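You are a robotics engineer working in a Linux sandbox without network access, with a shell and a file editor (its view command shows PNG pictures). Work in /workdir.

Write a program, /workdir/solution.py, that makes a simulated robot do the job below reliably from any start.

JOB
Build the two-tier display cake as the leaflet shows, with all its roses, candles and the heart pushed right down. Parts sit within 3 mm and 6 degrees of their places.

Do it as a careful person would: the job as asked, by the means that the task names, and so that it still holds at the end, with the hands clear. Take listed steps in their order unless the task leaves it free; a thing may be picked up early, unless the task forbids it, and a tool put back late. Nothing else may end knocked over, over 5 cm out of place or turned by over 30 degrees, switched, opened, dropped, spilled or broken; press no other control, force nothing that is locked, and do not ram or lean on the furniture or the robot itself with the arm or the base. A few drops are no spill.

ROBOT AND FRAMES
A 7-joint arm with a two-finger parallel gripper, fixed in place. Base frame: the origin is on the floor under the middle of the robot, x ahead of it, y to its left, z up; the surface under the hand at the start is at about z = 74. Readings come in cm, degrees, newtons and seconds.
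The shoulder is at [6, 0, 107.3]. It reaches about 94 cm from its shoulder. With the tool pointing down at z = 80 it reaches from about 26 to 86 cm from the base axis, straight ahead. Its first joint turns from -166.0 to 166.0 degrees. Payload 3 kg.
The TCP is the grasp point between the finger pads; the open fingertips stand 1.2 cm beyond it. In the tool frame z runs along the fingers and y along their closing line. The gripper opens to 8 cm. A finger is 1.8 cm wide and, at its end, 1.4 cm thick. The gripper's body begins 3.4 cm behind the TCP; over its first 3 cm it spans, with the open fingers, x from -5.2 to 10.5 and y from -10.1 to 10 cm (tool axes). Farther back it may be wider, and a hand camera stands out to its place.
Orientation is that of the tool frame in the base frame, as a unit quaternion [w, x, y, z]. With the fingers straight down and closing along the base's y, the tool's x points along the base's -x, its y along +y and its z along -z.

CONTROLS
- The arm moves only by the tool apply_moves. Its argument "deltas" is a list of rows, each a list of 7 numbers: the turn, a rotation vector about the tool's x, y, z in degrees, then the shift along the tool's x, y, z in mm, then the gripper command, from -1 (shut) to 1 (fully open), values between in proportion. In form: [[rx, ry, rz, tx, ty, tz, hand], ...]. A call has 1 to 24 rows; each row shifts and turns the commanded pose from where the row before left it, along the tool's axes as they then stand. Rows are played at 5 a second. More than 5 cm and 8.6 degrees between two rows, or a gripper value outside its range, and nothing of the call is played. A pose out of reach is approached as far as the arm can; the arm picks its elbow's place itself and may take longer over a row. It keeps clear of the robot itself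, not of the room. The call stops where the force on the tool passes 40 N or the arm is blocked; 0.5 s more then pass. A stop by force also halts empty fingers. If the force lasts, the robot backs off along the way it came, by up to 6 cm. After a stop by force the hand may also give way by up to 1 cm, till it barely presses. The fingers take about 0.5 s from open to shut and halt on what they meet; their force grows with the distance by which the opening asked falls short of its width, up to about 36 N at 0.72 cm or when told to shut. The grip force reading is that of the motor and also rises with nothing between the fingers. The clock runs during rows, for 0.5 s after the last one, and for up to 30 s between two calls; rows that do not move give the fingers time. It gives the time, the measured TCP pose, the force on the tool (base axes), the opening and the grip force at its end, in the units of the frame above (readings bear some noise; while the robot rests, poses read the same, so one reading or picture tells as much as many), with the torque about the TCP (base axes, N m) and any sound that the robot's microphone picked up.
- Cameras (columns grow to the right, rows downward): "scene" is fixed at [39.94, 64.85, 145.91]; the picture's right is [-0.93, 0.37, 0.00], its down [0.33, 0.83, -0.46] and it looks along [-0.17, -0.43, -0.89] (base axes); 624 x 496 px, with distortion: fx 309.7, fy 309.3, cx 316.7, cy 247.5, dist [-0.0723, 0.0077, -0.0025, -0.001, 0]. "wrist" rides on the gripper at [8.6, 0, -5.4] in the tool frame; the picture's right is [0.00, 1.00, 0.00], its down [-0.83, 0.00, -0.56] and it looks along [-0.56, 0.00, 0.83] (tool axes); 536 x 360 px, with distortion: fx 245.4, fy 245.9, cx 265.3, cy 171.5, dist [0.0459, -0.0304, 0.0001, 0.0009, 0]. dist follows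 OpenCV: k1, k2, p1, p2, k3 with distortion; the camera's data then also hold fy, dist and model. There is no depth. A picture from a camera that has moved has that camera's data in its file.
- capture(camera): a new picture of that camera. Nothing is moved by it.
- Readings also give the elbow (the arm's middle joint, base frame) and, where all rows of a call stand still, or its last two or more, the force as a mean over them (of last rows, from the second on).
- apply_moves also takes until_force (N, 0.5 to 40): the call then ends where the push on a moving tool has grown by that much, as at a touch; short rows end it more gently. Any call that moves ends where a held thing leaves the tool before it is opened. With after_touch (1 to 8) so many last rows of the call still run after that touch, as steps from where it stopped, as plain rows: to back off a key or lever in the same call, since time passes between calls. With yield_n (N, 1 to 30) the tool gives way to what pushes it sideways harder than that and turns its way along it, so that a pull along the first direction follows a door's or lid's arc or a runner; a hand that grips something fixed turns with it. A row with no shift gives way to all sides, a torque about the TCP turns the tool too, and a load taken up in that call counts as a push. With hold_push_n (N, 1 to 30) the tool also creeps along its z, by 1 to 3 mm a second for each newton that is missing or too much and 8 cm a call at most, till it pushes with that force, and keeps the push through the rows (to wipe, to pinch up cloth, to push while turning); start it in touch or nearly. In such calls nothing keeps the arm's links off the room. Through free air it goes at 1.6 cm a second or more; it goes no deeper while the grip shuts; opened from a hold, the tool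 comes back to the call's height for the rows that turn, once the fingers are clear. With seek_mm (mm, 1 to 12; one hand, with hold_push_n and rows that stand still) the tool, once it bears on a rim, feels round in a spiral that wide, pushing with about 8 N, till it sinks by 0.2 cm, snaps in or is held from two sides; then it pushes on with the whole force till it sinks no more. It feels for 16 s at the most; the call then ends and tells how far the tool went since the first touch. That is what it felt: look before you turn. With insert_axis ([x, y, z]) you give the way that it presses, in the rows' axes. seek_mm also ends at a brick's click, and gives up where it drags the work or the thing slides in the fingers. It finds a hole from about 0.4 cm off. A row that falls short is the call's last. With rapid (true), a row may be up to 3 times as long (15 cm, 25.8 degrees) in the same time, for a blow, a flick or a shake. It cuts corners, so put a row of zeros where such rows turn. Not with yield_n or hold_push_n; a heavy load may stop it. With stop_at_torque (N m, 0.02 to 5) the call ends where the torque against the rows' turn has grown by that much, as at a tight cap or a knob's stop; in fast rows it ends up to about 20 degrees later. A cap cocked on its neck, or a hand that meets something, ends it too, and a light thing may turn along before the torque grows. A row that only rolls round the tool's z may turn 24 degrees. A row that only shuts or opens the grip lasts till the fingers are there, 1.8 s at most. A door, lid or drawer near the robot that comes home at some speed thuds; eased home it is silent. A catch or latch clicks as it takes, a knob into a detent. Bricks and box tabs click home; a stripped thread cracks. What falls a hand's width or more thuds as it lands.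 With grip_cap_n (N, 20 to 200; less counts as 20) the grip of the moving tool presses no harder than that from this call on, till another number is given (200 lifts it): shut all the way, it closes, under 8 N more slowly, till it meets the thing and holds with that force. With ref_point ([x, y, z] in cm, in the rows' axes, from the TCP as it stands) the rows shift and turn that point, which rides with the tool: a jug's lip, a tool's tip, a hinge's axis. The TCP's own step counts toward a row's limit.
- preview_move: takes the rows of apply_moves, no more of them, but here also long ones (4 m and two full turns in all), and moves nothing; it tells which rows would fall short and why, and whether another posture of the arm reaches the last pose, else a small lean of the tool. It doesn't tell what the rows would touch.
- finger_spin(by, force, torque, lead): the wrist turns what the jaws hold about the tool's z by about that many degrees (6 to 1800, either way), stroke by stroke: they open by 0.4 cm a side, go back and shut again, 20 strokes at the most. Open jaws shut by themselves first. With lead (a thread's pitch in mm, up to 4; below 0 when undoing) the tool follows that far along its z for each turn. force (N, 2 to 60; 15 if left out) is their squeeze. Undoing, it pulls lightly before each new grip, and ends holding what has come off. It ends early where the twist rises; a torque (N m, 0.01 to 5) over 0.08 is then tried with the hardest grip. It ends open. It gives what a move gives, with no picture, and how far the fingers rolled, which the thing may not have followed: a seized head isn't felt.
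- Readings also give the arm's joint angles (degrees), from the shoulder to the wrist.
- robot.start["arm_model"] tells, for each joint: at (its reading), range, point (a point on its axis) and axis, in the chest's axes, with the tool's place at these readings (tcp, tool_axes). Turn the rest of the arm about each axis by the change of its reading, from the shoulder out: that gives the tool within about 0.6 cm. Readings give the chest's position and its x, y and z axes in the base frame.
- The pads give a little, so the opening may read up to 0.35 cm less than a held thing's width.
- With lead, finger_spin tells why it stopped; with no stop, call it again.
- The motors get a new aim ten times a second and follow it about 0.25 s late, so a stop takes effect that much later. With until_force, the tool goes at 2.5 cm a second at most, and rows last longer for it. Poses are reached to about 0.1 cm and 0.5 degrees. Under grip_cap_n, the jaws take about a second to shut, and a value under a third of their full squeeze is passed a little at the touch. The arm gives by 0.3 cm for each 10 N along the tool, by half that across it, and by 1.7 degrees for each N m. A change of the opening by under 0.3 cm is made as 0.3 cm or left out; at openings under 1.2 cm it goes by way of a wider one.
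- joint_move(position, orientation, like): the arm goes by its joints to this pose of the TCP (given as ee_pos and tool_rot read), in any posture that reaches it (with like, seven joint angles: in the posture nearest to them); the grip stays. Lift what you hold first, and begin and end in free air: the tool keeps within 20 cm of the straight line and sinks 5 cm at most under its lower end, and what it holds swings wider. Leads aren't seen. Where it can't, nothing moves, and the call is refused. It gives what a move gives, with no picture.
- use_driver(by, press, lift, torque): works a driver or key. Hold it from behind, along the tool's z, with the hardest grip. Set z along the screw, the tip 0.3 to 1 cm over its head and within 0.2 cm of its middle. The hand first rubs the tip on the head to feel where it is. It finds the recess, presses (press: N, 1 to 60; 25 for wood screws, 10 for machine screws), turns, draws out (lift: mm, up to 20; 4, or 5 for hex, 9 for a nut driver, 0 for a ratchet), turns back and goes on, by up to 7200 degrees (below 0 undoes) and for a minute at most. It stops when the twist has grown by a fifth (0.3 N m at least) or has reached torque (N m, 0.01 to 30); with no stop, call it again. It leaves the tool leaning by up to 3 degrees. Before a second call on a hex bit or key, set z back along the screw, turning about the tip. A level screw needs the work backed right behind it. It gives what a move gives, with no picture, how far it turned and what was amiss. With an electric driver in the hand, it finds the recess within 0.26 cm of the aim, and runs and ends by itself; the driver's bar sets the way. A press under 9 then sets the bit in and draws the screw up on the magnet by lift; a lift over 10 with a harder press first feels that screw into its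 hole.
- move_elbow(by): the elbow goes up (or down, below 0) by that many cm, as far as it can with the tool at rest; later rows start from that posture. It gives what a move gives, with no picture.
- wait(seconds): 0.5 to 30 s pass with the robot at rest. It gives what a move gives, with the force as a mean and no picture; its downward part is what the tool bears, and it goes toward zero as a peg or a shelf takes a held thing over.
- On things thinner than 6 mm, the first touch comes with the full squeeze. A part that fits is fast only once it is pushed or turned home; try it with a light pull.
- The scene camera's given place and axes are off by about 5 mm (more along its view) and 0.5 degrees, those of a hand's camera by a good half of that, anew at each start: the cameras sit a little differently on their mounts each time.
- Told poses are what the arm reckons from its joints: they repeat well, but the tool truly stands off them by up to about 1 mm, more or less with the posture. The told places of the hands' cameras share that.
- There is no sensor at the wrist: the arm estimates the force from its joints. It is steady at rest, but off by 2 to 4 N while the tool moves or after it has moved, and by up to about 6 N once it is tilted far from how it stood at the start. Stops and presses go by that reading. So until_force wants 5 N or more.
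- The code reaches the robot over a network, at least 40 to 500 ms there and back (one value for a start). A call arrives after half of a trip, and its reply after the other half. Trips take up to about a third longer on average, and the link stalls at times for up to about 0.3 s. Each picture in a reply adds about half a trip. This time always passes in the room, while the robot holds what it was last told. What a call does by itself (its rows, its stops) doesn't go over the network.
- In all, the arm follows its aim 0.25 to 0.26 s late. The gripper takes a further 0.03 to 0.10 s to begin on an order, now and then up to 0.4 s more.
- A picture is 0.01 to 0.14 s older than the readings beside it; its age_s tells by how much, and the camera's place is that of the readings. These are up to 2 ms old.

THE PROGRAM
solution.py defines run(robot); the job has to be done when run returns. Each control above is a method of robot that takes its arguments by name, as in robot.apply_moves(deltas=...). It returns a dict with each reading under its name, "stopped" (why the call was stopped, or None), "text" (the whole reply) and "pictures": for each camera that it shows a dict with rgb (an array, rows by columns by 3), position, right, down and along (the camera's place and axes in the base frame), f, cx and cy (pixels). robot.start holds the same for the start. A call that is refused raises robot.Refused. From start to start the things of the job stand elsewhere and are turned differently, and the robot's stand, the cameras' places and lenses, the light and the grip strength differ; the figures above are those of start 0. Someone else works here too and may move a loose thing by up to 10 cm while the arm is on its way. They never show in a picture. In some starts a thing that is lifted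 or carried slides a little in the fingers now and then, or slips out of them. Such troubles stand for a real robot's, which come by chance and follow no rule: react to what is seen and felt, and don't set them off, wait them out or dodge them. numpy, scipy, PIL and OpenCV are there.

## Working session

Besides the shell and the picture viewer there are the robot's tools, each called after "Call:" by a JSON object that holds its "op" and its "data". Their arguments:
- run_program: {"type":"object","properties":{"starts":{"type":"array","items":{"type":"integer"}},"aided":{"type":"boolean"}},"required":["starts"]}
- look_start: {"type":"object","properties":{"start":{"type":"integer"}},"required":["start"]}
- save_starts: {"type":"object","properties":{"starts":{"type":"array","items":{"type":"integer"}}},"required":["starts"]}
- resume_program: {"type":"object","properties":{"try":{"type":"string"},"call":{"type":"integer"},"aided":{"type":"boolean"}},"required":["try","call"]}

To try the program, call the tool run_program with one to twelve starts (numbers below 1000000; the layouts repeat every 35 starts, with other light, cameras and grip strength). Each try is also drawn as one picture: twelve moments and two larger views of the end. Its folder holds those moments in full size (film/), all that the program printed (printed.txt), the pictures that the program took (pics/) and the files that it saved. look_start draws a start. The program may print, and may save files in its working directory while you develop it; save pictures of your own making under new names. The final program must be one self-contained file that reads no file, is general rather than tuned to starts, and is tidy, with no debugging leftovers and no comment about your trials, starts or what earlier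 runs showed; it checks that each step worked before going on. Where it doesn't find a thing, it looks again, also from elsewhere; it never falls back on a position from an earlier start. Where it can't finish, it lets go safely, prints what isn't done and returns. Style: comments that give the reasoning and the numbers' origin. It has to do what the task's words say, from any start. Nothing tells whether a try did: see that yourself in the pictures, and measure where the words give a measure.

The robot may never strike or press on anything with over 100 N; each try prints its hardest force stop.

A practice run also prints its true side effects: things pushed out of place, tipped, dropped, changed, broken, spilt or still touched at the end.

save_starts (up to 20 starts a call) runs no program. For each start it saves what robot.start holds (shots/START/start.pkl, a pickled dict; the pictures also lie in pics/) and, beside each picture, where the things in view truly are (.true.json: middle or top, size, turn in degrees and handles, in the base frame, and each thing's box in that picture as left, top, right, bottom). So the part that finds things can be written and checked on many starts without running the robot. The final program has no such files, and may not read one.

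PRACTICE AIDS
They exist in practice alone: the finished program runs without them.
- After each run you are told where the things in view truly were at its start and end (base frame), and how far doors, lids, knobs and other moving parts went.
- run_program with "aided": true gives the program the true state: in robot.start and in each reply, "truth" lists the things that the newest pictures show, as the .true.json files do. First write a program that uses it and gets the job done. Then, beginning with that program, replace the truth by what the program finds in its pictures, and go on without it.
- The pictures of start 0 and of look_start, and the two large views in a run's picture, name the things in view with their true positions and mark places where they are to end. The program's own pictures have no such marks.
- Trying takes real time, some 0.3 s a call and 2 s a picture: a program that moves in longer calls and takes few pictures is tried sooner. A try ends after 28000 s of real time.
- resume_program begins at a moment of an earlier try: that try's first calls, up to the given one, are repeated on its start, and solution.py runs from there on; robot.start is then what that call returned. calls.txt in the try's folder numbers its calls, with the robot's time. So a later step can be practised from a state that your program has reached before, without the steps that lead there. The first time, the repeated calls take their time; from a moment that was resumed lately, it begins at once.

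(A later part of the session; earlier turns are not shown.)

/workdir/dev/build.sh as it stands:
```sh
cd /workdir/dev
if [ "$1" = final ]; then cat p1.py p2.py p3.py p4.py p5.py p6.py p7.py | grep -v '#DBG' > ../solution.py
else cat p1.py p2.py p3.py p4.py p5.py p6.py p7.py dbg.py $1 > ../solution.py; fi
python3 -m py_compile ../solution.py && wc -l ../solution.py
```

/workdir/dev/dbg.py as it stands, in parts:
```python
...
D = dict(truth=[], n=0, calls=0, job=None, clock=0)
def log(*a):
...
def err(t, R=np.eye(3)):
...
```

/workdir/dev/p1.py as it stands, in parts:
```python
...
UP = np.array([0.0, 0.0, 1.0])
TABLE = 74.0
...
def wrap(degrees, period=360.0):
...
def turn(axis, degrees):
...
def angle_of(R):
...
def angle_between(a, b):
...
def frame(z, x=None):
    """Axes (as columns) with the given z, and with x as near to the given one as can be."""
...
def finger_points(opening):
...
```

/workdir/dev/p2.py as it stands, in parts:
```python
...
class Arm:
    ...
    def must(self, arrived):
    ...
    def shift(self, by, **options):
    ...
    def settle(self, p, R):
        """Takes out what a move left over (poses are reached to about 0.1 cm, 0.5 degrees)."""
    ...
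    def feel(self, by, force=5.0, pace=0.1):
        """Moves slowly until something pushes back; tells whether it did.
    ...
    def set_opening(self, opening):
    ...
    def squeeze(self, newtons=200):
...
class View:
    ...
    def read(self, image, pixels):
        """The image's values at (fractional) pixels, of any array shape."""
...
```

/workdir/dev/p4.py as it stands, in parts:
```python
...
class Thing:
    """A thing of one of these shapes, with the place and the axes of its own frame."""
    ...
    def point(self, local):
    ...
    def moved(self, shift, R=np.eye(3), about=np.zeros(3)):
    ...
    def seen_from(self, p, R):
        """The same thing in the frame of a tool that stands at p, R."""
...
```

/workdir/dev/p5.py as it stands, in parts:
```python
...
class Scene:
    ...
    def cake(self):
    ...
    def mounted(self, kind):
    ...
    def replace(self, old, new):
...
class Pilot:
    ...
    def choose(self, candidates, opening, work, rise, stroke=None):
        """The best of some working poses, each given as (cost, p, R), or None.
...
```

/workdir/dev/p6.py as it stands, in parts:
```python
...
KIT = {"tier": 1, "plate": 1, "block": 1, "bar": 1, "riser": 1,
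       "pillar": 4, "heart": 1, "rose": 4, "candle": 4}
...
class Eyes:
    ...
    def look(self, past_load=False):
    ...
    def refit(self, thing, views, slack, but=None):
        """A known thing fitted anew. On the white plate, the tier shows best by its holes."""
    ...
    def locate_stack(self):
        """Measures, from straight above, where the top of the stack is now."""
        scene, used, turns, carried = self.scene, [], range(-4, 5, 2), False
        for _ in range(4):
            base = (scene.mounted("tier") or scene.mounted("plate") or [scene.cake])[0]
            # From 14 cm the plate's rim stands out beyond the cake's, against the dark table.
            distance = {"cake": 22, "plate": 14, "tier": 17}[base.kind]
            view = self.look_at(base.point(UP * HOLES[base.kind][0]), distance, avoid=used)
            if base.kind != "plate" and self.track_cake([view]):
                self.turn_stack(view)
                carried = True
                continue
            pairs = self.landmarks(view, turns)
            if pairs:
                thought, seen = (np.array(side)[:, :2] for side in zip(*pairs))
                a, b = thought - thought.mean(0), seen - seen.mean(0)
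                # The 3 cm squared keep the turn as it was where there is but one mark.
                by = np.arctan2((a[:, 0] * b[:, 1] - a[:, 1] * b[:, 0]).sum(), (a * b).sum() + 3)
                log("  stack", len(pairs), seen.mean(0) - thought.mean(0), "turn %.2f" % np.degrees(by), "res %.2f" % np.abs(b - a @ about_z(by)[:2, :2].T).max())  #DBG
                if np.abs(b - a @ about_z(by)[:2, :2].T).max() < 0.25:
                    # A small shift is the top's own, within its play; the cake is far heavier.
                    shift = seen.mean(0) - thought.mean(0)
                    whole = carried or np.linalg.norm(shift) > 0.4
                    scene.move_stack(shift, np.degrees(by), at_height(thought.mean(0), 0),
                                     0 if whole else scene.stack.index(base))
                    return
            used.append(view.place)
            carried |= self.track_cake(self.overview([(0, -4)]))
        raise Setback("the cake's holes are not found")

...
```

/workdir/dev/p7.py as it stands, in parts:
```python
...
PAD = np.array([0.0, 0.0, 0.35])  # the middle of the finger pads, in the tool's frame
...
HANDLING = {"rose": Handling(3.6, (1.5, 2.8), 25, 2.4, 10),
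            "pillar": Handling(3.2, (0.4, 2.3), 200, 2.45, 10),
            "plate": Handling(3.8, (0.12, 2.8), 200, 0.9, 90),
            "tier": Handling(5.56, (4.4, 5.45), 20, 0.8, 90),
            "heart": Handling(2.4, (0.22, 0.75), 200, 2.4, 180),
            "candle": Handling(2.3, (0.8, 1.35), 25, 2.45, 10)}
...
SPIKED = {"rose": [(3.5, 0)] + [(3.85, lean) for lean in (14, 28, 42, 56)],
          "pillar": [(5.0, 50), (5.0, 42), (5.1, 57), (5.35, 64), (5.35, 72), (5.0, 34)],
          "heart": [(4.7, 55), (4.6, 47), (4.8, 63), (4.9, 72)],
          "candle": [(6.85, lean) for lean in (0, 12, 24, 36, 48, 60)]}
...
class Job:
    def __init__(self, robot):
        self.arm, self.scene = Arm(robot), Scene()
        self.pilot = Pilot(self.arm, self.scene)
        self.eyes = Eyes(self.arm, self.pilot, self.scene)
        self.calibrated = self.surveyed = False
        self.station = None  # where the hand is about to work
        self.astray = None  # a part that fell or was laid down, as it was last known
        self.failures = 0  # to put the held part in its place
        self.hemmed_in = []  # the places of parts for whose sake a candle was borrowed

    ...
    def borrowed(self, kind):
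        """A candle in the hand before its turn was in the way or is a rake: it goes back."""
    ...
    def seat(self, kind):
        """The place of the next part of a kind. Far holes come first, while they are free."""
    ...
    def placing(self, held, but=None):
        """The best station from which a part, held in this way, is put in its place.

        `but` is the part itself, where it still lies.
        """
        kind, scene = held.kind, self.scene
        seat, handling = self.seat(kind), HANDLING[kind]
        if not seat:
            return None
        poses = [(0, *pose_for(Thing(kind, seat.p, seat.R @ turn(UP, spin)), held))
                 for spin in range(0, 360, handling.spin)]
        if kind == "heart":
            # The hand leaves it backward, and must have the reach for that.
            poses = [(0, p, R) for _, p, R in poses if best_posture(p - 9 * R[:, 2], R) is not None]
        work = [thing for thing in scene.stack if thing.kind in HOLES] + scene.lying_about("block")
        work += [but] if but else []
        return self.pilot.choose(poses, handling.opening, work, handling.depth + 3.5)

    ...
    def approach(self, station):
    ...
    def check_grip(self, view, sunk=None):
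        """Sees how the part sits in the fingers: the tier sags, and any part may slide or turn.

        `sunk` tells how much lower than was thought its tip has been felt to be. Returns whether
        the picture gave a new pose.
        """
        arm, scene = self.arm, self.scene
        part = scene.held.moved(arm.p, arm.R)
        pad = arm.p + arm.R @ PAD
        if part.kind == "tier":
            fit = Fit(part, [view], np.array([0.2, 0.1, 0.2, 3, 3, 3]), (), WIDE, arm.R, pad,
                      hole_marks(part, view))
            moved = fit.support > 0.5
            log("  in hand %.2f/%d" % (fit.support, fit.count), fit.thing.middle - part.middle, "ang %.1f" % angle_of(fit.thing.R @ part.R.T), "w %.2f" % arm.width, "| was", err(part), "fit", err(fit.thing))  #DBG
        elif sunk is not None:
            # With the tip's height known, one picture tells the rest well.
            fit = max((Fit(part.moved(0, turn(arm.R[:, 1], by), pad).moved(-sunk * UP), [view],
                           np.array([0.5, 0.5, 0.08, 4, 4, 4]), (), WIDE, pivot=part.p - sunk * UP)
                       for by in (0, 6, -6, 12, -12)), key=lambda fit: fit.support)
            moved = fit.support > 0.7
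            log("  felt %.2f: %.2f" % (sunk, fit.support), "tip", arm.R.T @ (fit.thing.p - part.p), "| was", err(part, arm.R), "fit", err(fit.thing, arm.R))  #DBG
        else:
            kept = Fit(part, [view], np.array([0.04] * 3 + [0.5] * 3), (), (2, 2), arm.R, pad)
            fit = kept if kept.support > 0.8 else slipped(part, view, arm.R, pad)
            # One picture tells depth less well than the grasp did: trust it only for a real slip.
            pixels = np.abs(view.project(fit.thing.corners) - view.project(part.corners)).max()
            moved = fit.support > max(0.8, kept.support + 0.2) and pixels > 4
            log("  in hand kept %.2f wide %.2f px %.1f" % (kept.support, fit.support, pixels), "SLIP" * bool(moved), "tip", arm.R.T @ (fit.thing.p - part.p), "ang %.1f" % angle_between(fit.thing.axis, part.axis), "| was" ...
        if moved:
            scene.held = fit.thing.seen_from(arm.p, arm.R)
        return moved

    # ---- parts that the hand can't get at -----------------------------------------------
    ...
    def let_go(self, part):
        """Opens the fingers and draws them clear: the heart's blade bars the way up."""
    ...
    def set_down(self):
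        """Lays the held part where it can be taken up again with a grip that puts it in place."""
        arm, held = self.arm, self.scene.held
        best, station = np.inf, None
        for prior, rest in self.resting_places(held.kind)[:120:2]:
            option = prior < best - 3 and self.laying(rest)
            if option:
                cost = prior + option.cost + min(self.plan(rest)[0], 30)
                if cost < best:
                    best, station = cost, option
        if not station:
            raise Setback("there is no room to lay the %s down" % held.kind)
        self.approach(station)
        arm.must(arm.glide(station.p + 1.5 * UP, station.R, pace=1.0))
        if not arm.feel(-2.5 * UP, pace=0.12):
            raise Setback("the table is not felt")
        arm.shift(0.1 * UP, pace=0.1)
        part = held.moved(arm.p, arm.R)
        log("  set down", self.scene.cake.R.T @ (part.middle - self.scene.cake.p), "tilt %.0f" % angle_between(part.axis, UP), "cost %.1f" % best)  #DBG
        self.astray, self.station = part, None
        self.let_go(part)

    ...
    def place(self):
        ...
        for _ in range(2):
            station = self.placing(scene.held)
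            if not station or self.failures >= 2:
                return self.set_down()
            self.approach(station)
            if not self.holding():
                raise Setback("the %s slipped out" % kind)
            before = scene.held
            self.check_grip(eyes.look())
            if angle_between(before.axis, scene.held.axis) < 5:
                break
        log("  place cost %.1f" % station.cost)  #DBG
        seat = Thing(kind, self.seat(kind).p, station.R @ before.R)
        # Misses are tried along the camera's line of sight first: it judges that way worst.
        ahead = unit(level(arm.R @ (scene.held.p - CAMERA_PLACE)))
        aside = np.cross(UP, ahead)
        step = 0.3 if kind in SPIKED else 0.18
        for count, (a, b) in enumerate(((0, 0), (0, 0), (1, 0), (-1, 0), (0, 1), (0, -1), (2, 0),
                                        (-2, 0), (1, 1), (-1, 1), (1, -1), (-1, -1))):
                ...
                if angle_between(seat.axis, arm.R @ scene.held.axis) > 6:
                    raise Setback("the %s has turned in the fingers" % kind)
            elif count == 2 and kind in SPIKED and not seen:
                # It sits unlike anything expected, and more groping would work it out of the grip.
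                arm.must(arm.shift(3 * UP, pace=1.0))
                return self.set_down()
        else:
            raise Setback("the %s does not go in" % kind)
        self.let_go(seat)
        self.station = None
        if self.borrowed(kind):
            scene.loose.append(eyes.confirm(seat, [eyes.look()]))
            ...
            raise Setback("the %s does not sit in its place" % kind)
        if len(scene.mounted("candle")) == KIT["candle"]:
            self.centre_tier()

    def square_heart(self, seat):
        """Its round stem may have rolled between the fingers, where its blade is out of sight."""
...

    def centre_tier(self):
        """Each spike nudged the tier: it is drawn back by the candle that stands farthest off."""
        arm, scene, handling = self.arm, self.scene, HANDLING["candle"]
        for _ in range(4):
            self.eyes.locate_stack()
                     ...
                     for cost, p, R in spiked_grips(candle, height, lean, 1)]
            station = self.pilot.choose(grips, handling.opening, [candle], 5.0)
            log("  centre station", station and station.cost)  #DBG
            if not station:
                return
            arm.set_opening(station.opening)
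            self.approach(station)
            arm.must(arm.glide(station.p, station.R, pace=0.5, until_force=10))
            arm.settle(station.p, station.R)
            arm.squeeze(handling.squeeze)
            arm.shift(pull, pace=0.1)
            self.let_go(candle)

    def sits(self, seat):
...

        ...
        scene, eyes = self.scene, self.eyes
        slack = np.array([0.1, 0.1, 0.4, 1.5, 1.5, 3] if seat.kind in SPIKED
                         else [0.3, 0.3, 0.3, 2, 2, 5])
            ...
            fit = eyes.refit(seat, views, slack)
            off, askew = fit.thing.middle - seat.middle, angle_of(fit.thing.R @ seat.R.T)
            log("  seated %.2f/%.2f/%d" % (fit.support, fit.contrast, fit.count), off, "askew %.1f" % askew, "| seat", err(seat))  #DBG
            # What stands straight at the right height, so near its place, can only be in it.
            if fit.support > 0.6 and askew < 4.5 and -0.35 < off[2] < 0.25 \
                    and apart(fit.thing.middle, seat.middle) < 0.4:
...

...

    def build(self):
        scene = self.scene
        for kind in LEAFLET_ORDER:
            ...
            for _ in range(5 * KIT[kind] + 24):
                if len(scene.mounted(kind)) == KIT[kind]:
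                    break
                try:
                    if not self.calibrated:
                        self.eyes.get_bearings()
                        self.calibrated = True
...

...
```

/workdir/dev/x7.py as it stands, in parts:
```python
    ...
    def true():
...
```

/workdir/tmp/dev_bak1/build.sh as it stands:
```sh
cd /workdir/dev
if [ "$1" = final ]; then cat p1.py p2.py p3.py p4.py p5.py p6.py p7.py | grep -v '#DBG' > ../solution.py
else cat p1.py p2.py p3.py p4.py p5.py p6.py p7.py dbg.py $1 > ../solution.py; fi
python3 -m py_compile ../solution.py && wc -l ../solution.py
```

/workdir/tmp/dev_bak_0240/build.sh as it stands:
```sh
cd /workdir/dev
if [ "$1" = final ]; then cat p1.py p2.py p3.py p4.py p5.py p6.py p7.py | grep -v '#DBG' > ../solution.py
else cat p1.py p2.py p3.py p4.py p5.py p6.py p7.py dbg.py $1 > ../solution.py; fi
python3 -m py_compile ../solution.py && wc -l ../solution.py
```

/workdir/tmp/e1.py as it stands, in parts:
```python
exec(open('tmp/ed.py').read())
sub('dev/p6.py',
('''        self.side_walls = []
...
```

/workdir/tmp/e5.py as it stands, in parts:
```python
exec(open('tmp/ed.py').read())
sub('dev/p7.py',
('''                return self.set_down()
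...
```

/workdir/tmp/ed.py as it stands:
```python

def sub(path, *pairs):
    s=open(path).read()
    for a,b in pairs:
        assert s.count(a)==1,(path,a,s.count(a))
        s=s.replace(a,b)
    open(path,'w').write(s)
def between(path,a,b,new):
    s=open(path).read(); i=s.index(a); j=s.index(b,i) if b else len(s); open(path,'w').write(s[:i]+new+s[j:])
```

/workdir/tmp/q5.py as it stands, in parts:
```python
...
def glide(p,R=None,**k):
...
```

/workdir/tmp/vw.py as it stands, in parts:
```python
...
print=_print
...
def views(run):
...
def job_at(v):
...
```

```bash
cd /workdir; cp -r dev tmp/dev_bak_0440; cat > tmp/e40.py <<'EOF'
exec(open('tmp/ed.py').read())
P='dev/p7.py'
sub(P,
("""        self.failures = 0  # to put the held part in its place
""","""        self.failures = 0  # since a part was last taken or put in its place
        self.retaken = False  # whether this part was already laid down for its odd seat in the hand
"""),
("""        `sunk` tells how much lower than was thought its tip has been felt to be. Returns whether
        the picture gave a new pose.
        \"\"\"
        arm, scene = self.arm, self.scene
        part = scene.held.moved(arm.p, arm.R)
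        pad = arm.p + arm.R @ PAD
""","""        `sunk` tells how much lower than was thought its tip has been felt to be. Returns whether
        the part could be made out.
        \"\"\"
        arm, scene = self.arm, self.scene
        part = scene.held.moved(arm.p, arm.R)
        pad, still = arm.p + arm.R @ PAD, False
"""),
("""            moved = fit.support > max(0.8, kept.support + 0.2) and pixels > 4
""","""            moved = fit.support > max(0.8, kept.support + 0.2) and pixels > 4
            still = kept.support > 0.45
"""),
("""            scene.held = fit.thing.seen_from(arm.p, arm.R)
        return moved
""","""            scene.held = fit.thing.seen_from(arm.p, arm.R)
        return moved or still
"""),
("""        arm.must(arm.glide(station.p + 1.5 * UP, station.R, pace=1.0))
        if not arm.feel(-2.5 * UP, pace=0.12):
""","""        # It may hang lower than is thought, or higher: at the last the fingertips meet the table.
        tips = arm.p[2] + (finger_points(arm.width) @ arm.R[2]).min()
        if not (arm.feel(station.p + 1.5 * UP - arm.p, force=7, pace=0.3)
                or arm.feel(UP * (TABLE - 0.6 - tips + station.rise - 1.5), pace=0.12)):
"""),
("""            self.check_grip(eyes.look())
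            if angle_between(before.axis, scene.held.axis) < 5:
""","""            if not self.check_grip(eyes.look()) and kind in SPIKED and not self.retaken:
                # It has swung far round in the fingers, and a touch would knock it out of them.
                self.retaken = True
                return self.set_down()
            if angle_between(before.axis, scene.held.axis) < 5:
"""),
("""        self.let_go(seat)
        self.station = None
        if self.borrowed(kind):""","""        self.let_go(seat)
        self.station, self.failures, self.retaken = None, 0, False
        if self.borrowed(kind):"""),
("""        if kind == "heart":
            self.square_heart(scene.stack[-1])
""",""),
("""        if len(scene.mounted("candle")) == KIT["candle"]:
            self.centre_tier()
""",""),
("""        slack = np.array([0.1, 0.1, 0.4, 1.5, 1.5, 3] if""","""        slack = np.array([0.1, 0.1, 0.4, 1.5, 1.5, 6] if"""),
("""            off, askew = fit.thing.middle - seat.middle, angle_of(fit.thing.R @ seat.R.T)
""","""            off, askew = fit.thing.middle - seat.middle, angle_of(fit.thing.R @ seat.R.T)
            if seat.kind in SPIKED:
                askew = angle_between(fit.thing.axis, seat.axis)
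"""),
("""                if len(scene.mounted(kind)) == KIT[kind]:
                    break
                try:
                    if not self.calibrated:""","""                try:
                    if len(scene.mounted(kind)) == KIT[kind]:
                        self.true_up(kind)
                        break
                    if not self.calibrated:"""),
("""    def build(self):
""","""    def true_up(self, kind):
        \"\"\"Puts right what a step has left askew. Three failures show that it's best left alone.\"\"\"
        if kind in ("heart", "candle") and self.failures < 3:
            self.square_heart()
        if kind == "candle" and self.failures < 3:
            self.centre_tier()

    def build(self):
"""),
)
between(P,"    def square_heart(self, seat):","    def centre_tier(self):",'''    def square_heart(self):
        """The heart's round stem rolls in the fingers and in its hole: its blade is turned true."""
        arm, scene, eyes = self.arm, self.scene, self.eyes
        slack, opening = np.array([0.15, 0.15, 0.1, 1.5, 1.5, 8]), HANDLING["heart"].opening
        for _ in range(5):
            view, heart = eyes.locate_stack(), scene.mounted("heart")[0]
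            fit = max((eyes.refit(heart.moved(0, turn(UP, by), heart.p), [view], slack, heart)
                       for by in range(-84, 85, 12)), key=lambda fit: fit.merit)
            error = wrap(fit.thing.yaw - scene.cake.yaw, 180)
            log("  heart turn %.1f %.2f" % (error, fit.support), err(fit.thing))  #DBG
            # From above, the picture tells the turn to a degree.
            if abs(error) < 2.5 or fit.support < 0.7:
                return
            heart = scene.replace(heart, Thing("heart", heart.p, turn(UP, fit.thing.yaw)))
            # The pads take the two lobes, and the fingertips end about level with the candles.
            grips = [(abs(lean) / 10, heart.point(UP * 9.4),
                      frame(-UP, side * heart.R[:, 0]) @ turn([0, 1, 0], lean))
                     for side in (1, -1) for lean in (0, 15, -15)]
            if not self.take_hold(heart, grips):
                return
            back = turn(UP, -np.clip(error, -45, 45))
            arm.must(arm.glide(arm.p, back @ arm.R, turn_pace=2))
            self.let_go(scene.replace(heart, heart.moved(0, back, heart.p)))

''')
sub(P,
("""            station = self.pilot.choose(grips, handling.opening, [candle], 5.0)
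            log("  centre station", station and station.cost)  #DBG
            if not station:
                return
            arm.set_opening(station.opening)
            self.approach(station)
            arm.must(arm.glide(station.p, station.R, pace=0.5, until_force=10))
            arm.settle(station.p, station.R)
            arm.squeeze(handling.squeeze)
            arm.shift(pull, pace=0.1)
""","""            if not self.take_hold(candle, grips):
                return
            arm.shift(pull, pace=0.1)
"""),
("""        arm, scene, handling = self.arm, self.scene, HANDLING["candle"]
""","""        arm, scene = self.arm, self.scene
"""),
("""        slack, opening = np.array([0.15, 0.15, 0.1, 1.5, 1.5, 8]), HANDLING["heart"].opening
""","""        slack = np.array([0.15, 0.15, 0.1, 1.5, 1.5, 8])
"""),
("""    def square_heart(self):
""","""    def take_hold(self, part, grips):
        \"\"\"Grips a part that stands on the cake, gently; tells whether the hand can get at it.\"\"\"
        arm = self.arm
        station = self.pilot.choose(grips, HANDLING[part.kind].opening, [part], 5.0)
        log("  hold station", station and station.cost)  #DBG
        if station:
            arm.set_opening(station.opening)
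            self.approach(station)
            arm.must(arm.glide(station.p, station.R, pace=0.5, until_force=10))
            arm.settle(station.p, station.R)
            arm.squeeze(20)
        return bool(station)

    def square_heart(self):
"""),
)
sub('dev/p6.py',
("""        \"\"\"Measures, from straight above, where the top of the stack is now.\"\"\"""","""        \"\"\"Measures, from straight above, where the top of the stack is now; returns the view.\"\"\""""),
("""                                     0 if whole else scene.stack.index(base))
                    return
""","""                                     0 if whole else scene.stack.index(base))
                    return view
"""))
EOF
python3 tmp/e40.py; grep -n "def let_go" -A10 dev/p7.py
cat > dev/x15.py <<'EOF'
_tu = Job.true_up
def true_up(self, kind):
    st = D.setdefault('inj15', set())
    if kind in ("heart", "candle") and kind not in st:
        st.add(kind); arm, scene = self.arm, self.scene
        self.eyes.locate_stack(); heart = scene.mounted("heart")[0]
        grips = [(abs(lean) / 10, heart.point(UP * 9.4), frame(-UP, side * heart.R[:, 0]) @ turn([0, 1, 0], lean)) for side in (1, -1) for lean in (0, 15, -15)]
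        by = 8 if kind == "heart" else [-52, 75, 20][int(abs(scene.cake.p[0]) * 10) % 3]
        if self.take_hold(heart, grips):
            arm.glide(arm.p, turn(UP, by) @ arm.R, turn_pace=2); self.let_go(heart); log("INJECT turn", by)
    return _tu(self, kind)
Job.true_up = true_up
EOF
cat dev/x14.py dev/x15.py > dev/x16.py; bash dev/build.sh x15.py
```

```text
585:    def let_go(self, part):
586-        """Opens the fingers and draws them clear: the heart's blade bars the way up."""
587-        arm = self.arm
588-        arm.set_opening(max(HANDLING[part.kind].opening, arm.width + 1.1))
589-        self.scene.held = None
590-        if part.kind == "heart" and part.axis[2] > 0.7:
591-            arm.shift(-3.5 * arm.R[:, 2], pace=0.8)
592-        else:
593-            arm.shift(5 * UP, pace=1.0)
594-
595-    def resting_places(self, kind):
2811 ../solution.py
```

Call:
{"op": "run_program", "data": {"starts": [136], "aided": true}}

```text
start 136: the program ran to its end; ended at 1090 s after 600 calls; force stops 0; side effects: none; picture: runs/069_start136/film.png
truly, at the start (base frame, cm): cake pillar middle [67.6, 15.9, 75.1], turned -154.0 degrees; sugar rose middle [56.6, -21.4, 76.7], turned -88.0 degrees; cake pillar middle [40.6, 23.9, 75.1], turned -46.0 degrees; sugar rose middle [56.8, -26.6, 76.7], turned -88.0 degrees; cake pillar middle [47.4, -5.3, 75.1], turned -136.0 degrees; sugar rose middle [57.0, -31.8, 76.7], turned -88.0 degrees; cake pillar middle [43.2, 8.7, 75.1], turned -159.0 degrees; sugar rose middle [61.8, -21.2, 76.7], turned -88.0 degrees; separator plate middle [70.2, 32.7, 77.6], turned -68.0 degrees; top tier middle [75.3, 13.8, 76.7], turned -90.0 degrees; heart topper middle [56.2, -41.8, 74.6], turned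 -46.0 degrees; cake candle middle [62.0, -26.4, 78.9], turned -88.0 degrees; cake candle middle [62.2, -31.6, 78.9], turned -88.0 degrees; cake candle middle [67.0, -21.0, 78.9], turned -88.0 degrees; cake candle middle [67.2, -26.2, 78.9], turned -88.0 degrees; display cake middle [63.6, -3.0, 78.1], turned -90.0 degrees
truly, at the end (base frame, cm): cake pillar middle [59.3, -7.4, 83.9], turned 160.0 degrees; cake pillar middle [59.2, 1.4, 83.9], turned 19.0 degrees; sugar rose middle [63.7, -10.8, 81.9], turned 113.0 degrees; sugar rose middle [63.6, 4.8, 81.9], turned -49.0 degrees; cake pillar middle [68.0, -7.4, 83.9], turned -145.0 degrees; sugar rose middle [55.8, -3.0, 81.9], turned -38.0 degrees; separator plate middle [63.7, -3.1, 87.8], turned 180.0 degrees; top tier middle [63.7, -3.0, 90.3], turned -180.0 degrees; heart topper middle [63.8, -3.1, 95.5], turned 38.0 degrees; cake candle middle [66.1, -5.5, 95.0], turned -130.0 degrees; cake candle middle [61.3, -5.4, 95.0], turned -39.0 degrees; cake candle middle [61.3, -0.7, 95.0], turned 82.0 degrees; cake candle middle [66.2, -0.7, 95.0], turned -111.0 degrees; display cake middle [63.6, -3.0, 78.1], turned -90.0 degrees; decoration block middle [62.0, -26.4, 75.5], turned -88.0 degrees; pillar block middle [54.6, 21.5, 75.5], turned -90.0 degrees
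The cake is built.
VERDICT ro3 0.04 t0 | pi3 0.05 t0 | pl1 0.13 t0 y-0 | ti1 0.09 t0 y-0 | he1 0.20 t0 y-52 | ca4 0.22 t0
```

```bash
cd /workdir; grep -n -i "heart turn\|INJECT\|hold station\|centre\|SETBACK" runs/069_start136/log.txt; tail -12 runs/069_start136/log.txt | cut -c1-220; cat tmp/vw.py | head -40
```

```text
162: 67/387   hold station 0.023425221383010272
163: 67/397 INJECT turn 8
166: 68/402   heart turn 8.6 0.97 e[ 0.02 -0.09 -0.03] t0/0 y0.8
167: 68/402   hold station 0.00983860001571211
170: 69/418   heart turn 1.1 0.98 e[-0.03 -0.11 -0.03] t0/0 y0.2
218: 90/555   hold station 0.24489745421702322
219: 90/569 INJECT turn -52
222: 91/575   heart turn -51.2 0.99 e[-0.06 -0.07 -0.07] t0/0 y-0.1
223: 91/575   hold station None
226: 92/577   centre [-0.23 -0.08  0.  ] [ 0.22  0.06 13.63] e[-0.06 -0.11  0.08] t0/0 y-0.4 e[ 0.02 -0.18 -4.1 ] t0/0
227: 92/577   hold station 0.0001663401830467218
230: 93/593   centre [-0.11 -0.04  0.  ] [ 0.09  0.02 13.63] e[ 0.01 -0.16  0.08] t0/0 y-0.4 e[ 0.02 -0.18 -4.1 ] t0/0
 90/569 INJECT turn -52
 91/575   cake 1.00/0.68/90 [-0.06  0.03 -0.  ]
 91/575   stack 5 [0.01 0.17] turn -0.22 res 0.04
 91/575   heart turn -51.2 0.99 e[-0.06 -0.07 -0.07] t0/0 y-0.1
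 91/575   hold station None
 92/577   cake 1.00/0.64/92 [-0.02  0.05 -0.  ]
 92/577   stack 5 [0.02 0.01] turn -0.15 res 0.03
 92/577   centre [-0.23 -0.08  0.  ] [ 0.22  0.06 13.63] e[-0.06 -0.11  0.08] t0/0 y-0.4 e[ 0.02 -0.18 -4.1 ] t0/0
 92/577   hold station 0.0001663401830467218
 93/593   cake 1.00/0.67/89 [-0.02  0.04 -0.  ]
 93/593   stack 5 [-0.13 -0.05] turn -1.02 res 0.04
 93/593   centre [-0.11 -0.04  0.  ] [ 0.09  0.02 13.63] e[ 0.01 -0.16  0.08] t0/0 y-0.4 e[ 0.02 -0.18 -4.1 ] t0/0
import glob,sys
exec(open('/workdir/solution.py').read().replace('_run = run','')); exec(open('/workdir/tmp/drw.py').read())
print=_print
def log(*a): print(*a)
def views(run):
    d=sorted(glob.glob('/workdir/runs/*%s/views.pkl'%run))[-1]; f=open(d,'rb'); out=[]
    while True:
        try: r=pickle.load(f)
        except EOFError: return out
        v=View(r['pic'],r['mount'],r['gains']); v.hide_fingers(r['p'],r['R'],r['w']); v.r=r; sc=Scene()
        for g in ('fixtures','stack','loose'): setattr(sc,g,[Thing(*t) for t in r[g]])
        for w in r['walls']:
            o=(Box if 'axes' in w else Can).__new__(Box if 'axes' in w else Can); o.__dict__=dict(w,size=999); sc.walls.append(o)
        sc.held=Thing(*r['held'][0]) if r['held'] else None; v.sc=sc; v.held=[sc.held.moved(r['p'],r['R'])] if sc.held else []; out.append(v)
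class RB:
    start=dict(ee_pos=[40,26,111.5],tool_rot=[0,0,1,0],gripper_width=8,wrist_force=[0,0,0]); start['joint angles']=[37,-22,0,135,0,67,37]; Refused=KeyError
def job_at(v):
    j=Job(RB); j.scene.__dict__=v.sc.__dict__; a=j.arm; r=v.r; a.p,a.R,a.q,a.width=r['p'],r['R'],r['q'],r['w']; D['truth']=r['truth']; return j
if __name__=='__main__':
    V=views(sys.argv[1]); ims=[]; k=float(sys.argv[3]) if len(sys.argv)>3 else 1
    for i in eval(sys.argv[2]):
        v=V[i]; im=draw(v,v.sc.things()+v.held,v.sc.solids() if 0 else (),k=int(np.ceil(k))); im=cv2.resize(im,(int(536*k),int(360*k)),interpolation=cv2.INTER_AREA); cv2.putText(im,str(i),(5,20),0,.6,(255,255,0),2); ims.append(im)
    save(ims,min(len(ims),int(sys.argv[4]) if len(sys.argv)>4 else 3))
```

```bash
cd /workdir; cat > tmp/e41.py <<'EOF'
exec(open('tmp/ed.py').read())
sub('dev/p7.py',
("""            # The pads take the two lobes, and the fingertips end about level with the candles.
            grips = [(abs(lean) / 10, heart.point(UP * 9.4),
                      frame(-UP, side * heart.R[:, 0]) @ turn([0, 1, 0], lean))
                     for side in (1, -1) for lean in (0, 15, -15)]
""","""            # The pads take the two lobes; at 10.1 from the tip, they stay above the candles.
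            grips = [(abs(lean) / 10 + height - 9.4, heart.point(UP * height),
                      frame(-UP, side * heart.R[:, 0]) @ turn([0, 1, 0], lean))
                     for side in (1, -1) for lean in (0, 15, -15) for height in (9.4, 10.1)]
"""))
EOF
python3 tmp/e41.py; bash dev/build.sh x16.py
```

```text
2822 ../solution.py
```

Call:
{"op": "run_program", "data": {"starts": [136,137,138], "aided": true}}

```text
start 136: the program ran to its end; ended at 1998 s after 1060 calls; force stops 0; side effects: none; picture: runs/070_start136/film.png
truly, at the start (base frame, cm): cake pillar middle [67.6, 15.9, 75.1], turned -154.0 degrees; sugar rose middle [56.6, -21.4, 76.7], turned -88.0 degrees; cake pillar middle [40.6, 23.9, 75.1], turned -46.0 degrees; sugar rose middle [56.8, -26.6, 76.7], turned -88.0 degrees; cake pillar middle [47.4, -5.3, 75.1], turned -136.0 degrees; sugar rose middle [57.0, -31.8, 76.7], turned -88.0 degrees; cake pillar middle [43.2, 8.7, 75.1], turned -159.0 degrees; sugar rose middle [61.8, -21.2, 76.7], turned -88.0 degrees; separator plate middle [70.2, 32.7, 77.6], turned -68.0 degrees; top tier middle [75.3, 13.8, 76.7], turned -90.0 degrees; heart topper middle [56.2, -41.8, 74.6], turned -46.0 degrees; cake candle middle [62.0, -26.4, 78.9], turned -88.0 degrees; cake candle middle [62.2, -31.6, 78.9], turned -88.0 degrees; cake candle middle [67.0, -21.0, 78.9], turned -88.0 degrees; cake candle middle [67.2, -26.2, 78.9], turned -88.0 degrees; display cake middle [63.6, -3.0, 78.1], turned -90.0 degrees
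truly, at the end (base frame, cm): cake pillar middle [59.3, -7.4, 83.9], turned -173.0 degrees; sugar rose middle [63.6, 4.8, 81.9], turned 146.0 degrees; cake pillar middle [59.2, 1.3, 83.9], turned 19.0 degrees; sugar rose middle [55.8, -3.0, 81.9], turned -163.0 degrees; cake pillar middle [68.0, -7.4, 83.9], turned -129.0 degrees; sugar rose middle [63.7, -10.8, 81.9], turned 129.0 degrees; separator plate middle [63.6, -3.1, 87.8], turned 180.0 degrees; top tier middle [63.6, -3.1, 90.3], turned 179.0 degrees; heart topper middle [63.6, -3.1, 95.5], turned 89.0 degrees; cake candle middle [66.1, -0.8, 95.0], turned -88.0 degrees; cake candle middle [61.3, -0.7, 95.0], turned -96.0 degrees; cake candle middle [61.1, -5.6, 95.0], turned -128.0 degrees; cake candle middle [66.0, -5.6, 95.0], turned -178.0 degrees; display cake middle [63.6, -3.0, 78.1], turned -90.0 degrees; decoration block middle [62.0, -26.4, 75.5], turned -88.0 degrees; pillar block middle [54.6, 21.5, 75.5], turned -90.0 degrees
The cake is built.
VERDICT ro3 0.05 t0 | pi3 0.06 t0 | pl1 0.10 t0 y-0 | ti1 0.11 t0 y-1 | he1 0.10 t0 y-1 | ca4 0.23 t0

start 137: the program ran to its end; ended at 2120 s after 1023 calls; force stops 0; side effects: none; picture: runs/070_start137/film.png
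truly, at the start (base frame, cm): cake pillar middle [32.7, 12.5, 75.1], turned -142.0 degrees; sugar rose middle [60.9, -17.2, 76.7], turned -88.0 degrees; cake pillar middle [41.7, 0.0, 75.1], turned 136.0 degrees; sugar rose middle [61.1, -22.4, 76.7], turned -88.0 degrees; cake pillar middle [57.8, 36.8, 75.1], turned 90.0 degrees; sugar rose middle [61.3, -27.6, 76.7], turned -88.0 degrees; cake pillar middle [41.1, 29.2, 75.1], turned -12.0 degrees; sugar rose middle [66.1, -17.0, 76.7], turned -88.0 degrees; separator plate middle [74.5, 34.3, 77.6], turned -87.0 degrees; top tier middle [68.8, 19.8, 76.7], turned -88.0 degrees; heart topper middle [38.0, -30.4, 74.6], turned -53.0 degrees; cake candle middle [66.3, -22.2, 78.9], turned -88.0 degrees; cake candle middle [66.5, -27.4, 78.9], turned -88.0 degrees; cake candle middle [71.3, -16.8, 78.9], turned -88.0 degrees; cake candle middle [71.5, -22.0, 78.9], turned -88.0 degrees; decoration block middle [66.3, -22.2, 75.5], turned -88.0 degrees
truly, at the end (base frame, cm): cake pillar middle [54.2, -2.4, 83.9], turned -163.0 degrees; sugar rose middle [50.8, 2.0, 81.9], turned 47.0 degrees; cake pillar middle [54.3, 6.4, 83.9], turned -8.0 degrees; cake pillar middle [63.0, -2.4, 83.9], turned -119.0 degrees; sugar rose middle [58.6, -5.7, 81.9], turned 173.0 degrees; separator plate middle [58.7, 2.0, 87.8], turned 90.0 degrees; top tier middle [58.6, 2.1, 90.3], turned -180.0 degrees; heart topper middle [58.6, 2.1, 95.5], turned -59.0 degrees; cake candle middle [56.3, 4.5, 95.0], turned 165.0 degrees; cake candle middle [56.3, -0.4, 95.0], turned 42.0 degrees; cake candle middle [61.0, 4.5, 95.0], turned -28.0 degrees; cake candle middle [61.0, -0.3, 95.0], turned -47.0 degrees; display cake middle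 [58.6, 2.0, 78.1], turned -90.0 degrees; pillar block middle [49.6, 26.5, 75.5], turned -90.0 degrees
The cake is built.
VERDICT ro2 0.10 t0 | pi3 0.06 t0 | pl1 0.08 t0 y0 | ti1 0.10 t0 y0 | he1 0.09 t0 y31 | ca4 0.11 t0

start 138: the program ran to its end; ended at 2270 s after 1179 calls; force stops 0; side effects: none; picture: runs/070_start138/film.png
truly, at the start (base frame, cm): cake pillar middle [64.3, -0.1, 75.1], turned -61.0 degrees; sugar rose middle [27.7, -41.3, 76.7], turned -135.0 degrees; cake pillar middle [37.1, -15.8, 75.1], turned -29.0 degrees; sugar rose middle [24.0, -44.9, 76.7], turned -135.0 degrees; cake pillar middle [64.4, -27.0, 75.1], turned 166.0 degrees; sugar rose middle [20.3, -48.6, 76.7], turned -135.0 degrees; cake pillar middle [36.2, -29.2, 75.1], turned -110.0 degrees; sugar rose middle [31.3, -45.0, 76.7], turned -135.0 degrees; separator plate middle [76.3, -17.5, 77.6], turned -112.0 degrees; top tier middle [70.1, -36.4, 76.7], turned -135.0 degrees; heart topper middle [40.2, -67.6, 74.6], turned -79.0 degrees; cake candle middle [27.7, -48.6, 78.9], turned -135.0 degrees; cake candle middle [24.0, -52.3, 78.9], turned -135.0 degrees; cake candle middle [35.0, -48.6, 78.9], turned -135.0 degrees; cake candle middle [31.3, -52.3, 78.9], turned -135.0 degrees; decoration block middle [27.7, -48.6, 75.5], turned -135.0 degrees
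truly, at the end (base frame, cm): cake pillar middle [49.9, -33.8, 83.9], turned -179.0 degrees; sugar rose middle [44.3, -34.5, 81.9], turned -123.0 degrees; cake pillar middle [43.7, -40.0, 83.9], turned 110.0 degrees; sugar rose middle [55.4, -34.5, 81.9], turned 79.0 degrees; separator plate middle [49.8, -40.1, 87.8], turned 135.0 degrees; top tier middle [49.9, -40.2, 90.3], turned 135.0 degrees; heart topper middle [49.9, -40.1, 95.5], turned 46.0 degrees; cake candle middle [46.5, -40.1, 95.0], turned 13.0 degrees; cake candle middle [49.9, -43.5, 95.0], turned 20.0 degrees; cake candle middle [53.3, -40.1, 95.0], turned -62.0 degrees; cake candle middle [49.9, -36.7, 95.0], turned -88.0 degrees; display cake middle [49.9, -40.0, 78.1], turned -135.0 degrees; decoration block middle [27.6, -48.6, 75.5], turned -135.0 degrees; pillar block middle [63.6, -19.3, 75.5], turned -129.0 degrees
The cake is built. | 1x the rose has turned in the fingers. | 1x the rose does not go in.
VERDICT ro2 0.06 t0 | pi2 0.03 t0 | pl1 0.13 t0 y-0 | ti1 0.20 t0 y-0 | he1 0.09 t0 y1 | ca4 0.10 t0
```

```bash
cd /workdir; for s in 136 137 138; do echo $s; grep -i "heart turn\|INJECT\|hold station\|SETBACK\|set down" runs/070_start$s/log.txt | cut -c1-130; done; tail -22 runs/070_start137/log.txt | cut -c1-160
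```

```text
136
 13/ 39 INJECT rose
 13/ 47   set down [ 14.6  -25.05   2.27] tilt 48 cost 8.8
 25/109   set down [ 16.97 -16.95   1.35] tilt 52 cost 9.7
 37/181   set down [ 14.42 -25.03   0.73] tilt 68 cost 6.9
 47/245   set down [ 14.51 -25.06   1.85] tilt 110 cost 14.0
 54/288   set down [ 14.58 -25.06   1.33] tilt 68 cost 4.7
 76/427 INJECT pillar
 76/439   set down [ 14.45 -25.12   2.32] tilt 88 cost 4.6
 84/502   set down [ 14.6  -25.04   1.69] tilt 90 cost 4.6
113/670 INJECT heart
113/679   set down [ 14.53 -25.05   1.81] tilt 91 cost 6.2
122/727   hold station 0.015862768738456483
122/737 INJECT turn 8
123/742   heart turn 8.7 0.97 e[ 0.05 -0.16 -0.01] t0/0 y0.6
123/742   hold station 0.006658582674094734
124/757   heart turn -0.1 0.96 e[ 0.02 -0.18 -0.07] t0/0 y-0.2
138/851 INJECT candle
138/860   set down [ 14.56 -25.15   1.87] tilt 60 cost 14.8
150/935   set down [ 14.51 -25.07   1.07] tilt 92 cost 6.3
159/985   hold station 0.20817559463464522
159/996 INJECT turn -52
160/1002   heart turn -51.5 0.98 e[-0.02 -0.14 -0.08] t1/0 y0.4
160/1002   hold station 2.87780713850936
161/1019   heart turn -4.5 0.96 e[ 0.01 -0.19 -0.04] t1/0 y-0.5
161/1019   hold station 0.6224638415227359
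162/1036   heart turn -0.2 1.00 e[ 0.   -0.11 -0.08] t0/0 y-0.2
163/1037   hold station 0.12488647810575089
137
 13/ 38 INJECT rose
 13/ 46   set down [ 16.95 -16.98   2.36] tilt 48 cost 9.4
 25/110   set down [27.85 -7.52  1.33] tilt 50 cost 10.3
 37/182   set down [ 17.   -16.91   0.93] tilt 68 cost 5.1
 49/255   set down [ 16.86 -17.05   0.84] tilt 68 cost 5.1
 71/391 INJECT pillar
 71/400   set down [ 16.88 -17.08   2.26] tilt 90 cost 4.9
 81/468   set down [ 16.85 -17.07   1.18] tilt 90 cost 4.5
 88/515   set down [ 16.92 -17.08   1.12] tilt 88 cost 5.4
112/647 INJECT heart
112/660   set down [ 24.99 -14.73   1.79] tilt 91 cost 4.9
121/707   hold station 0.20710200546542804
121/718 INJECT turn 8
122/722   heart turn 8.2 0.99 e[ 0.02 -0.06 -0.08] t0/0 y0.5
122/722   hold station 0.43410997156917014
123/740   heart turn 0.2 0.96 e[ 0.02 -0.01 -0.04] t1/0 y0.6
137/825 INJECT candle
137/836   set down [ 24.97 -14.64   2.27] tilt 56 cost 14.7
149/912   set down [ 25.04 -14.65   0.83] tilt 92 cost 7.0
158/963   hold station 0.6073880753210736
158/977 INJECT turn 75
159/982   heart turn 75.1 0.98 e[ 0.02 -0.02 -0.08] t1/0 y0.4
159/982   hold station 2.4246351642433184
160/1001   heart turn 29.6 0.96 e[ 0.04 -0.01 -0.12] t0/0 y-0.1
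160/1001   hold station None
161/1002   hold station 0.7633075578610261
138
 13/ 35 INJECT rose
 13/ 45   set down [-16.97 -16.88   2.34] tilt 48 cost 9.7
 21/100   set down [-25.11 -14.58   1.24] tilt 66 cost 7.1
 39/192 SETBACK the rose has turned in the fingers
 42/270 SETBACK the rose does not go in
 43/278   set down [-20.41 -20.55   1.98] tilt 68 cost 3.9
 70/445 INJECT pillar
 70/453   set down [-14.61 -25.01   2.31] tilt 90 cost 4.4
 93/583   set down [-20.53 -20.52   1.29] tilt 92 cost 4.7
117/717 INJECT heart
117/726   set down [-20.38 -20.48   1.83] tilt 91 cost 6.1
126/770   hold station 0.01508122920506532
126/780 INJECT turn 8
127/785   heart turn 7.9 0.98 e[-0.07 -0.   -0.07] t0/0 y-1.0
127/785   hold station 0.0019832007762229696
128/802   heart turn -0.2 1.00 e[-0.04 -0.01 -0.05] t0/0 y-0.1
142/898 INJECT candle
142/909   set down [-14.41 -25.03   1.23] tilt 56 cost 14.7
154/985   set down [-20.52 -20.38   0.9 ] tilt 93 cost 6.5
162/1045   set down [-20.56 -20.46   0.93] tilt 92 cost 6.5
171/1092   hold station 0.20752431285944653
171/1107 INJECT turn -52
172/1113   heart turn -51.6 0.99 e[-0.04 -0.04 -0.11] t0/0 y0.5
172/1113   hold station 2.8486935621577554
173/1132   heart turn -6.6 1.00 e[-0.03 -0.06 -0.04] t1/0 y0.5
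173/1132   hold station 0.8007901748504607
174/1150   heart turn 0.0 0.99 e[-0.06 -0.05 -0.01] t1/0 y0.1
175/1151   hold station 0.10543033037590174
157/956   seated 0.99/0.46/153 [ 0.04  0.22 -0.01] askew 0.7 | seat e[-0.02 -0.2   0.03] t0/0
158/963   cake 1.00/0.80/86 [-0.09 -0.08 -0.  ]
158/963   stack 5 [-0.05  0.15] turn -0.38 res 0.03
158/963   hold station 0.6073880753210736
158/977 INJECT turn 75
159/982   cake 1.00/0.58/86 [ 0.04  0.07 -0.  ]
159/982   stack 5 [0.03 0.05] turn -0.18 res 0.03
159/982   heart turn 75.1 0.98 e[ 0.02 -0.02 -0.08] t1/0 y0.4
159/982   hold station 2.4246351642433184
159/999     swing ends off by 8
160/1001   cake 1.00/0.56/88 [ 0.05  0.05 -0.  ]
160/1001   stack 5 [ 0.02 -0.02] turn -0.02 res 0.03
160/1001   heart turn 29.6 0.96 e[ 0.04 -0.01 -0.12] t0/0 y-0.1
160/1001   hold station None
161/1002   cake 1.00/0.56/89 [ 0.05  0.05 -0.  ]
161/1002   stack 5 [-0.  0.] turn 0.01 res 0.03
161/1002   centre [ 0.06 -0.21  0.  ] [-0.02  0.17 13.63] e[ 0.07 -0.02  0.08] t0/0 y-0.6 e[ 0.09  0.01 -4.1 ] t0/0
161/1002   hold station 0.7633075578610261
162/1017   cake 1.00/0.63/88 [ 0.  0. -0.]
162/1017   stack 5 [ 0.   -0.11] turn 0.96 res 0.06
162/1017   centre [ 0.02 -0.06  0.  ] [-0.02  0.05 13.63] e[ 0.07 -0.03  0.08] t0/0 y0.3 e[ 0.09  0.01 -4.1 ] t0/0
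162/1019     swing ends off by 6
```

```bash
cd /workdir; grep -n "FINGER" -B3 -A6 dev/p1.py | sed -n 1,50p
```

```text
253-CAMERA_PLACE = np.array([8.6, 0.0, -5.4])
254-CAMERA_AXES = np.column_stack([[0, 1, 0], [-0.8275, 0, -0.5613], [-0.5613, 0, 0.8275]])
255-CAMERA_BLOCK = CAMERA_AXES[:, [1, 0, 2]]
256:HAND_BODY, FINGER = hand_body(), finger()
257-
258-
259-def finger_points(opening):
260:    one = FINGER + [0, opening / 2, 0]
261-    return np.vstack([one, one * [1, -1, 1]])
262-
263-
264-def arm_balls(joints):
265-    """Centres and radii of balls that cover the wrist, the forearm and the elbow."""
266-    axes, points, p, R = chain(joints)
```

```bash
cd /workdir; grep -n "^def finger()" -A12 dev/p1.py; cat > tmp/e42.py <<'EOF'
exec(open('tmp/ed.py').read())
sub('dev/p7.py',
("""    def take_hold(self, part, grips):""","""    def take_hold(self, part, grips, opening):"""),
("""self.pilot.choose(grips, HANDLING[part.kind].opening, [part], 5.0)""","""self.pilot.choose(grips, opening, [part], 5.0)"""),
("""self.take_hold(heart, grips)""","""self.take_hold(heart, grips, 1.7)"""),
("""self.take_hold(candle, grips)""","""self.take_hold(candle, grips, HANDLING["candle"].opening)"""),
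("np.clip(error, -45, 45)","np.clip(error, -60, 60)"))
sub('dev/x15.py',("take_hold(heart, grips)","take_hold(heart, grips, 1.7)"))
EOF
python3 tmp/e42.py; bash dev/build.sh; cat > tmp/q12.py <<'EOF'
import sys; sys.argv=['x']
exec(open('tmp/vw.py').read().split("if __name__")[0])
for name in ('070_start137','070_start138','070_start136'):
    V=views(name); j=job_at(V[-1]); h0=j.scene.mounted('heart')[0]; out=[]
    for a in range(-90,90,10):
        heart=j.scene.replace(j.scene.mounted('heart')[0],Thing('heart',h0.p,turn(UP,j.scene.cake.yaw+a)))
        grips = [(abs(lean) / 10 + height - 9.4, heart.point(UP * height), frame(-UP, side * heart.R[:, 0]) @ turn([0, 1, 0], lean)) for side in (1, -1) for lean in (0, 15, -15) for height in (9.4, 10.1)]
        s=j.pilot.choose(grips,1.7,[heart],5.0); out.append(s and '%.1f/%d'%(s.cost,s.posture[6]))
    print(out)
EOF
OMP_NUM_THREADS=1 python3 tmp/q12.py
```

```text
244:def finger():
245-    """One finger, y counted outward from its pad: 1.4 thick at the tip, 2.4 farther back."""
246-    points = box_skin((-0.9, 0.9), (0, 1.35), (-3.4, 1.2), 0.46)
247-    back = np.clip((-0.3 - points[:, 2]) / 1.7, 0, 1)
248-    points[:, 0] *= 1 + 0.17 * back
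249-    points[:, 1] *= 1 + 0.78 * back
250-    return points
251-
252-
253-CAMERA_PLACE = np.array([8.6, 0.0, -5.4])
254-CAMERA_AXES = np.column_stack([[0, 1, 0], [-0.8275, 0, -0.5613], [-0.5613, 0, 0.8275]])
255-CAMERA_BLOCK = CAMERA_AXES[:, [1, 0, 2]]
256-HAND_BODY, FINGER = hand_body(), finger()
2799 ../solution.py
['0.5/3', '0.9/-8', '1.9/-19', '1.7/-26', '1.0/-38', '1.3/-49', '1.7/-56', '1.6/-68', '1.3/-79', '0.5/-86', '0.9/81', '1.9/70', '1.7/-116', '1.0/-128', '1.3/40', '1.7/-146', '1.6/21', '1.3/10']
['0.2/1', '0.9/-7', '1.6/-17', '1.4/-28', '1.0/-37', '0.9/-47', '1.4/-58', '1.6/-67', '0.9/-77', '0.2/91', '0.9/-97', '1.6/72', '1.4/61', '1.0/-127', '0.9/42', '1.4/-148', '1.6/22', '0.9/12']
['0.2/-182', '1.0/-13', '1.6/-23', '1.3/-32', '0.9/-43', '1.0/-53', '1.5/-62', '1.6/-73', '0.8/-83', '0.2/87', '1.0/76', '1.6/66', '1.3/57', '0.9/46', '1.0/-143', '1.5/-152', '1.6/16', '0.8/6']
```

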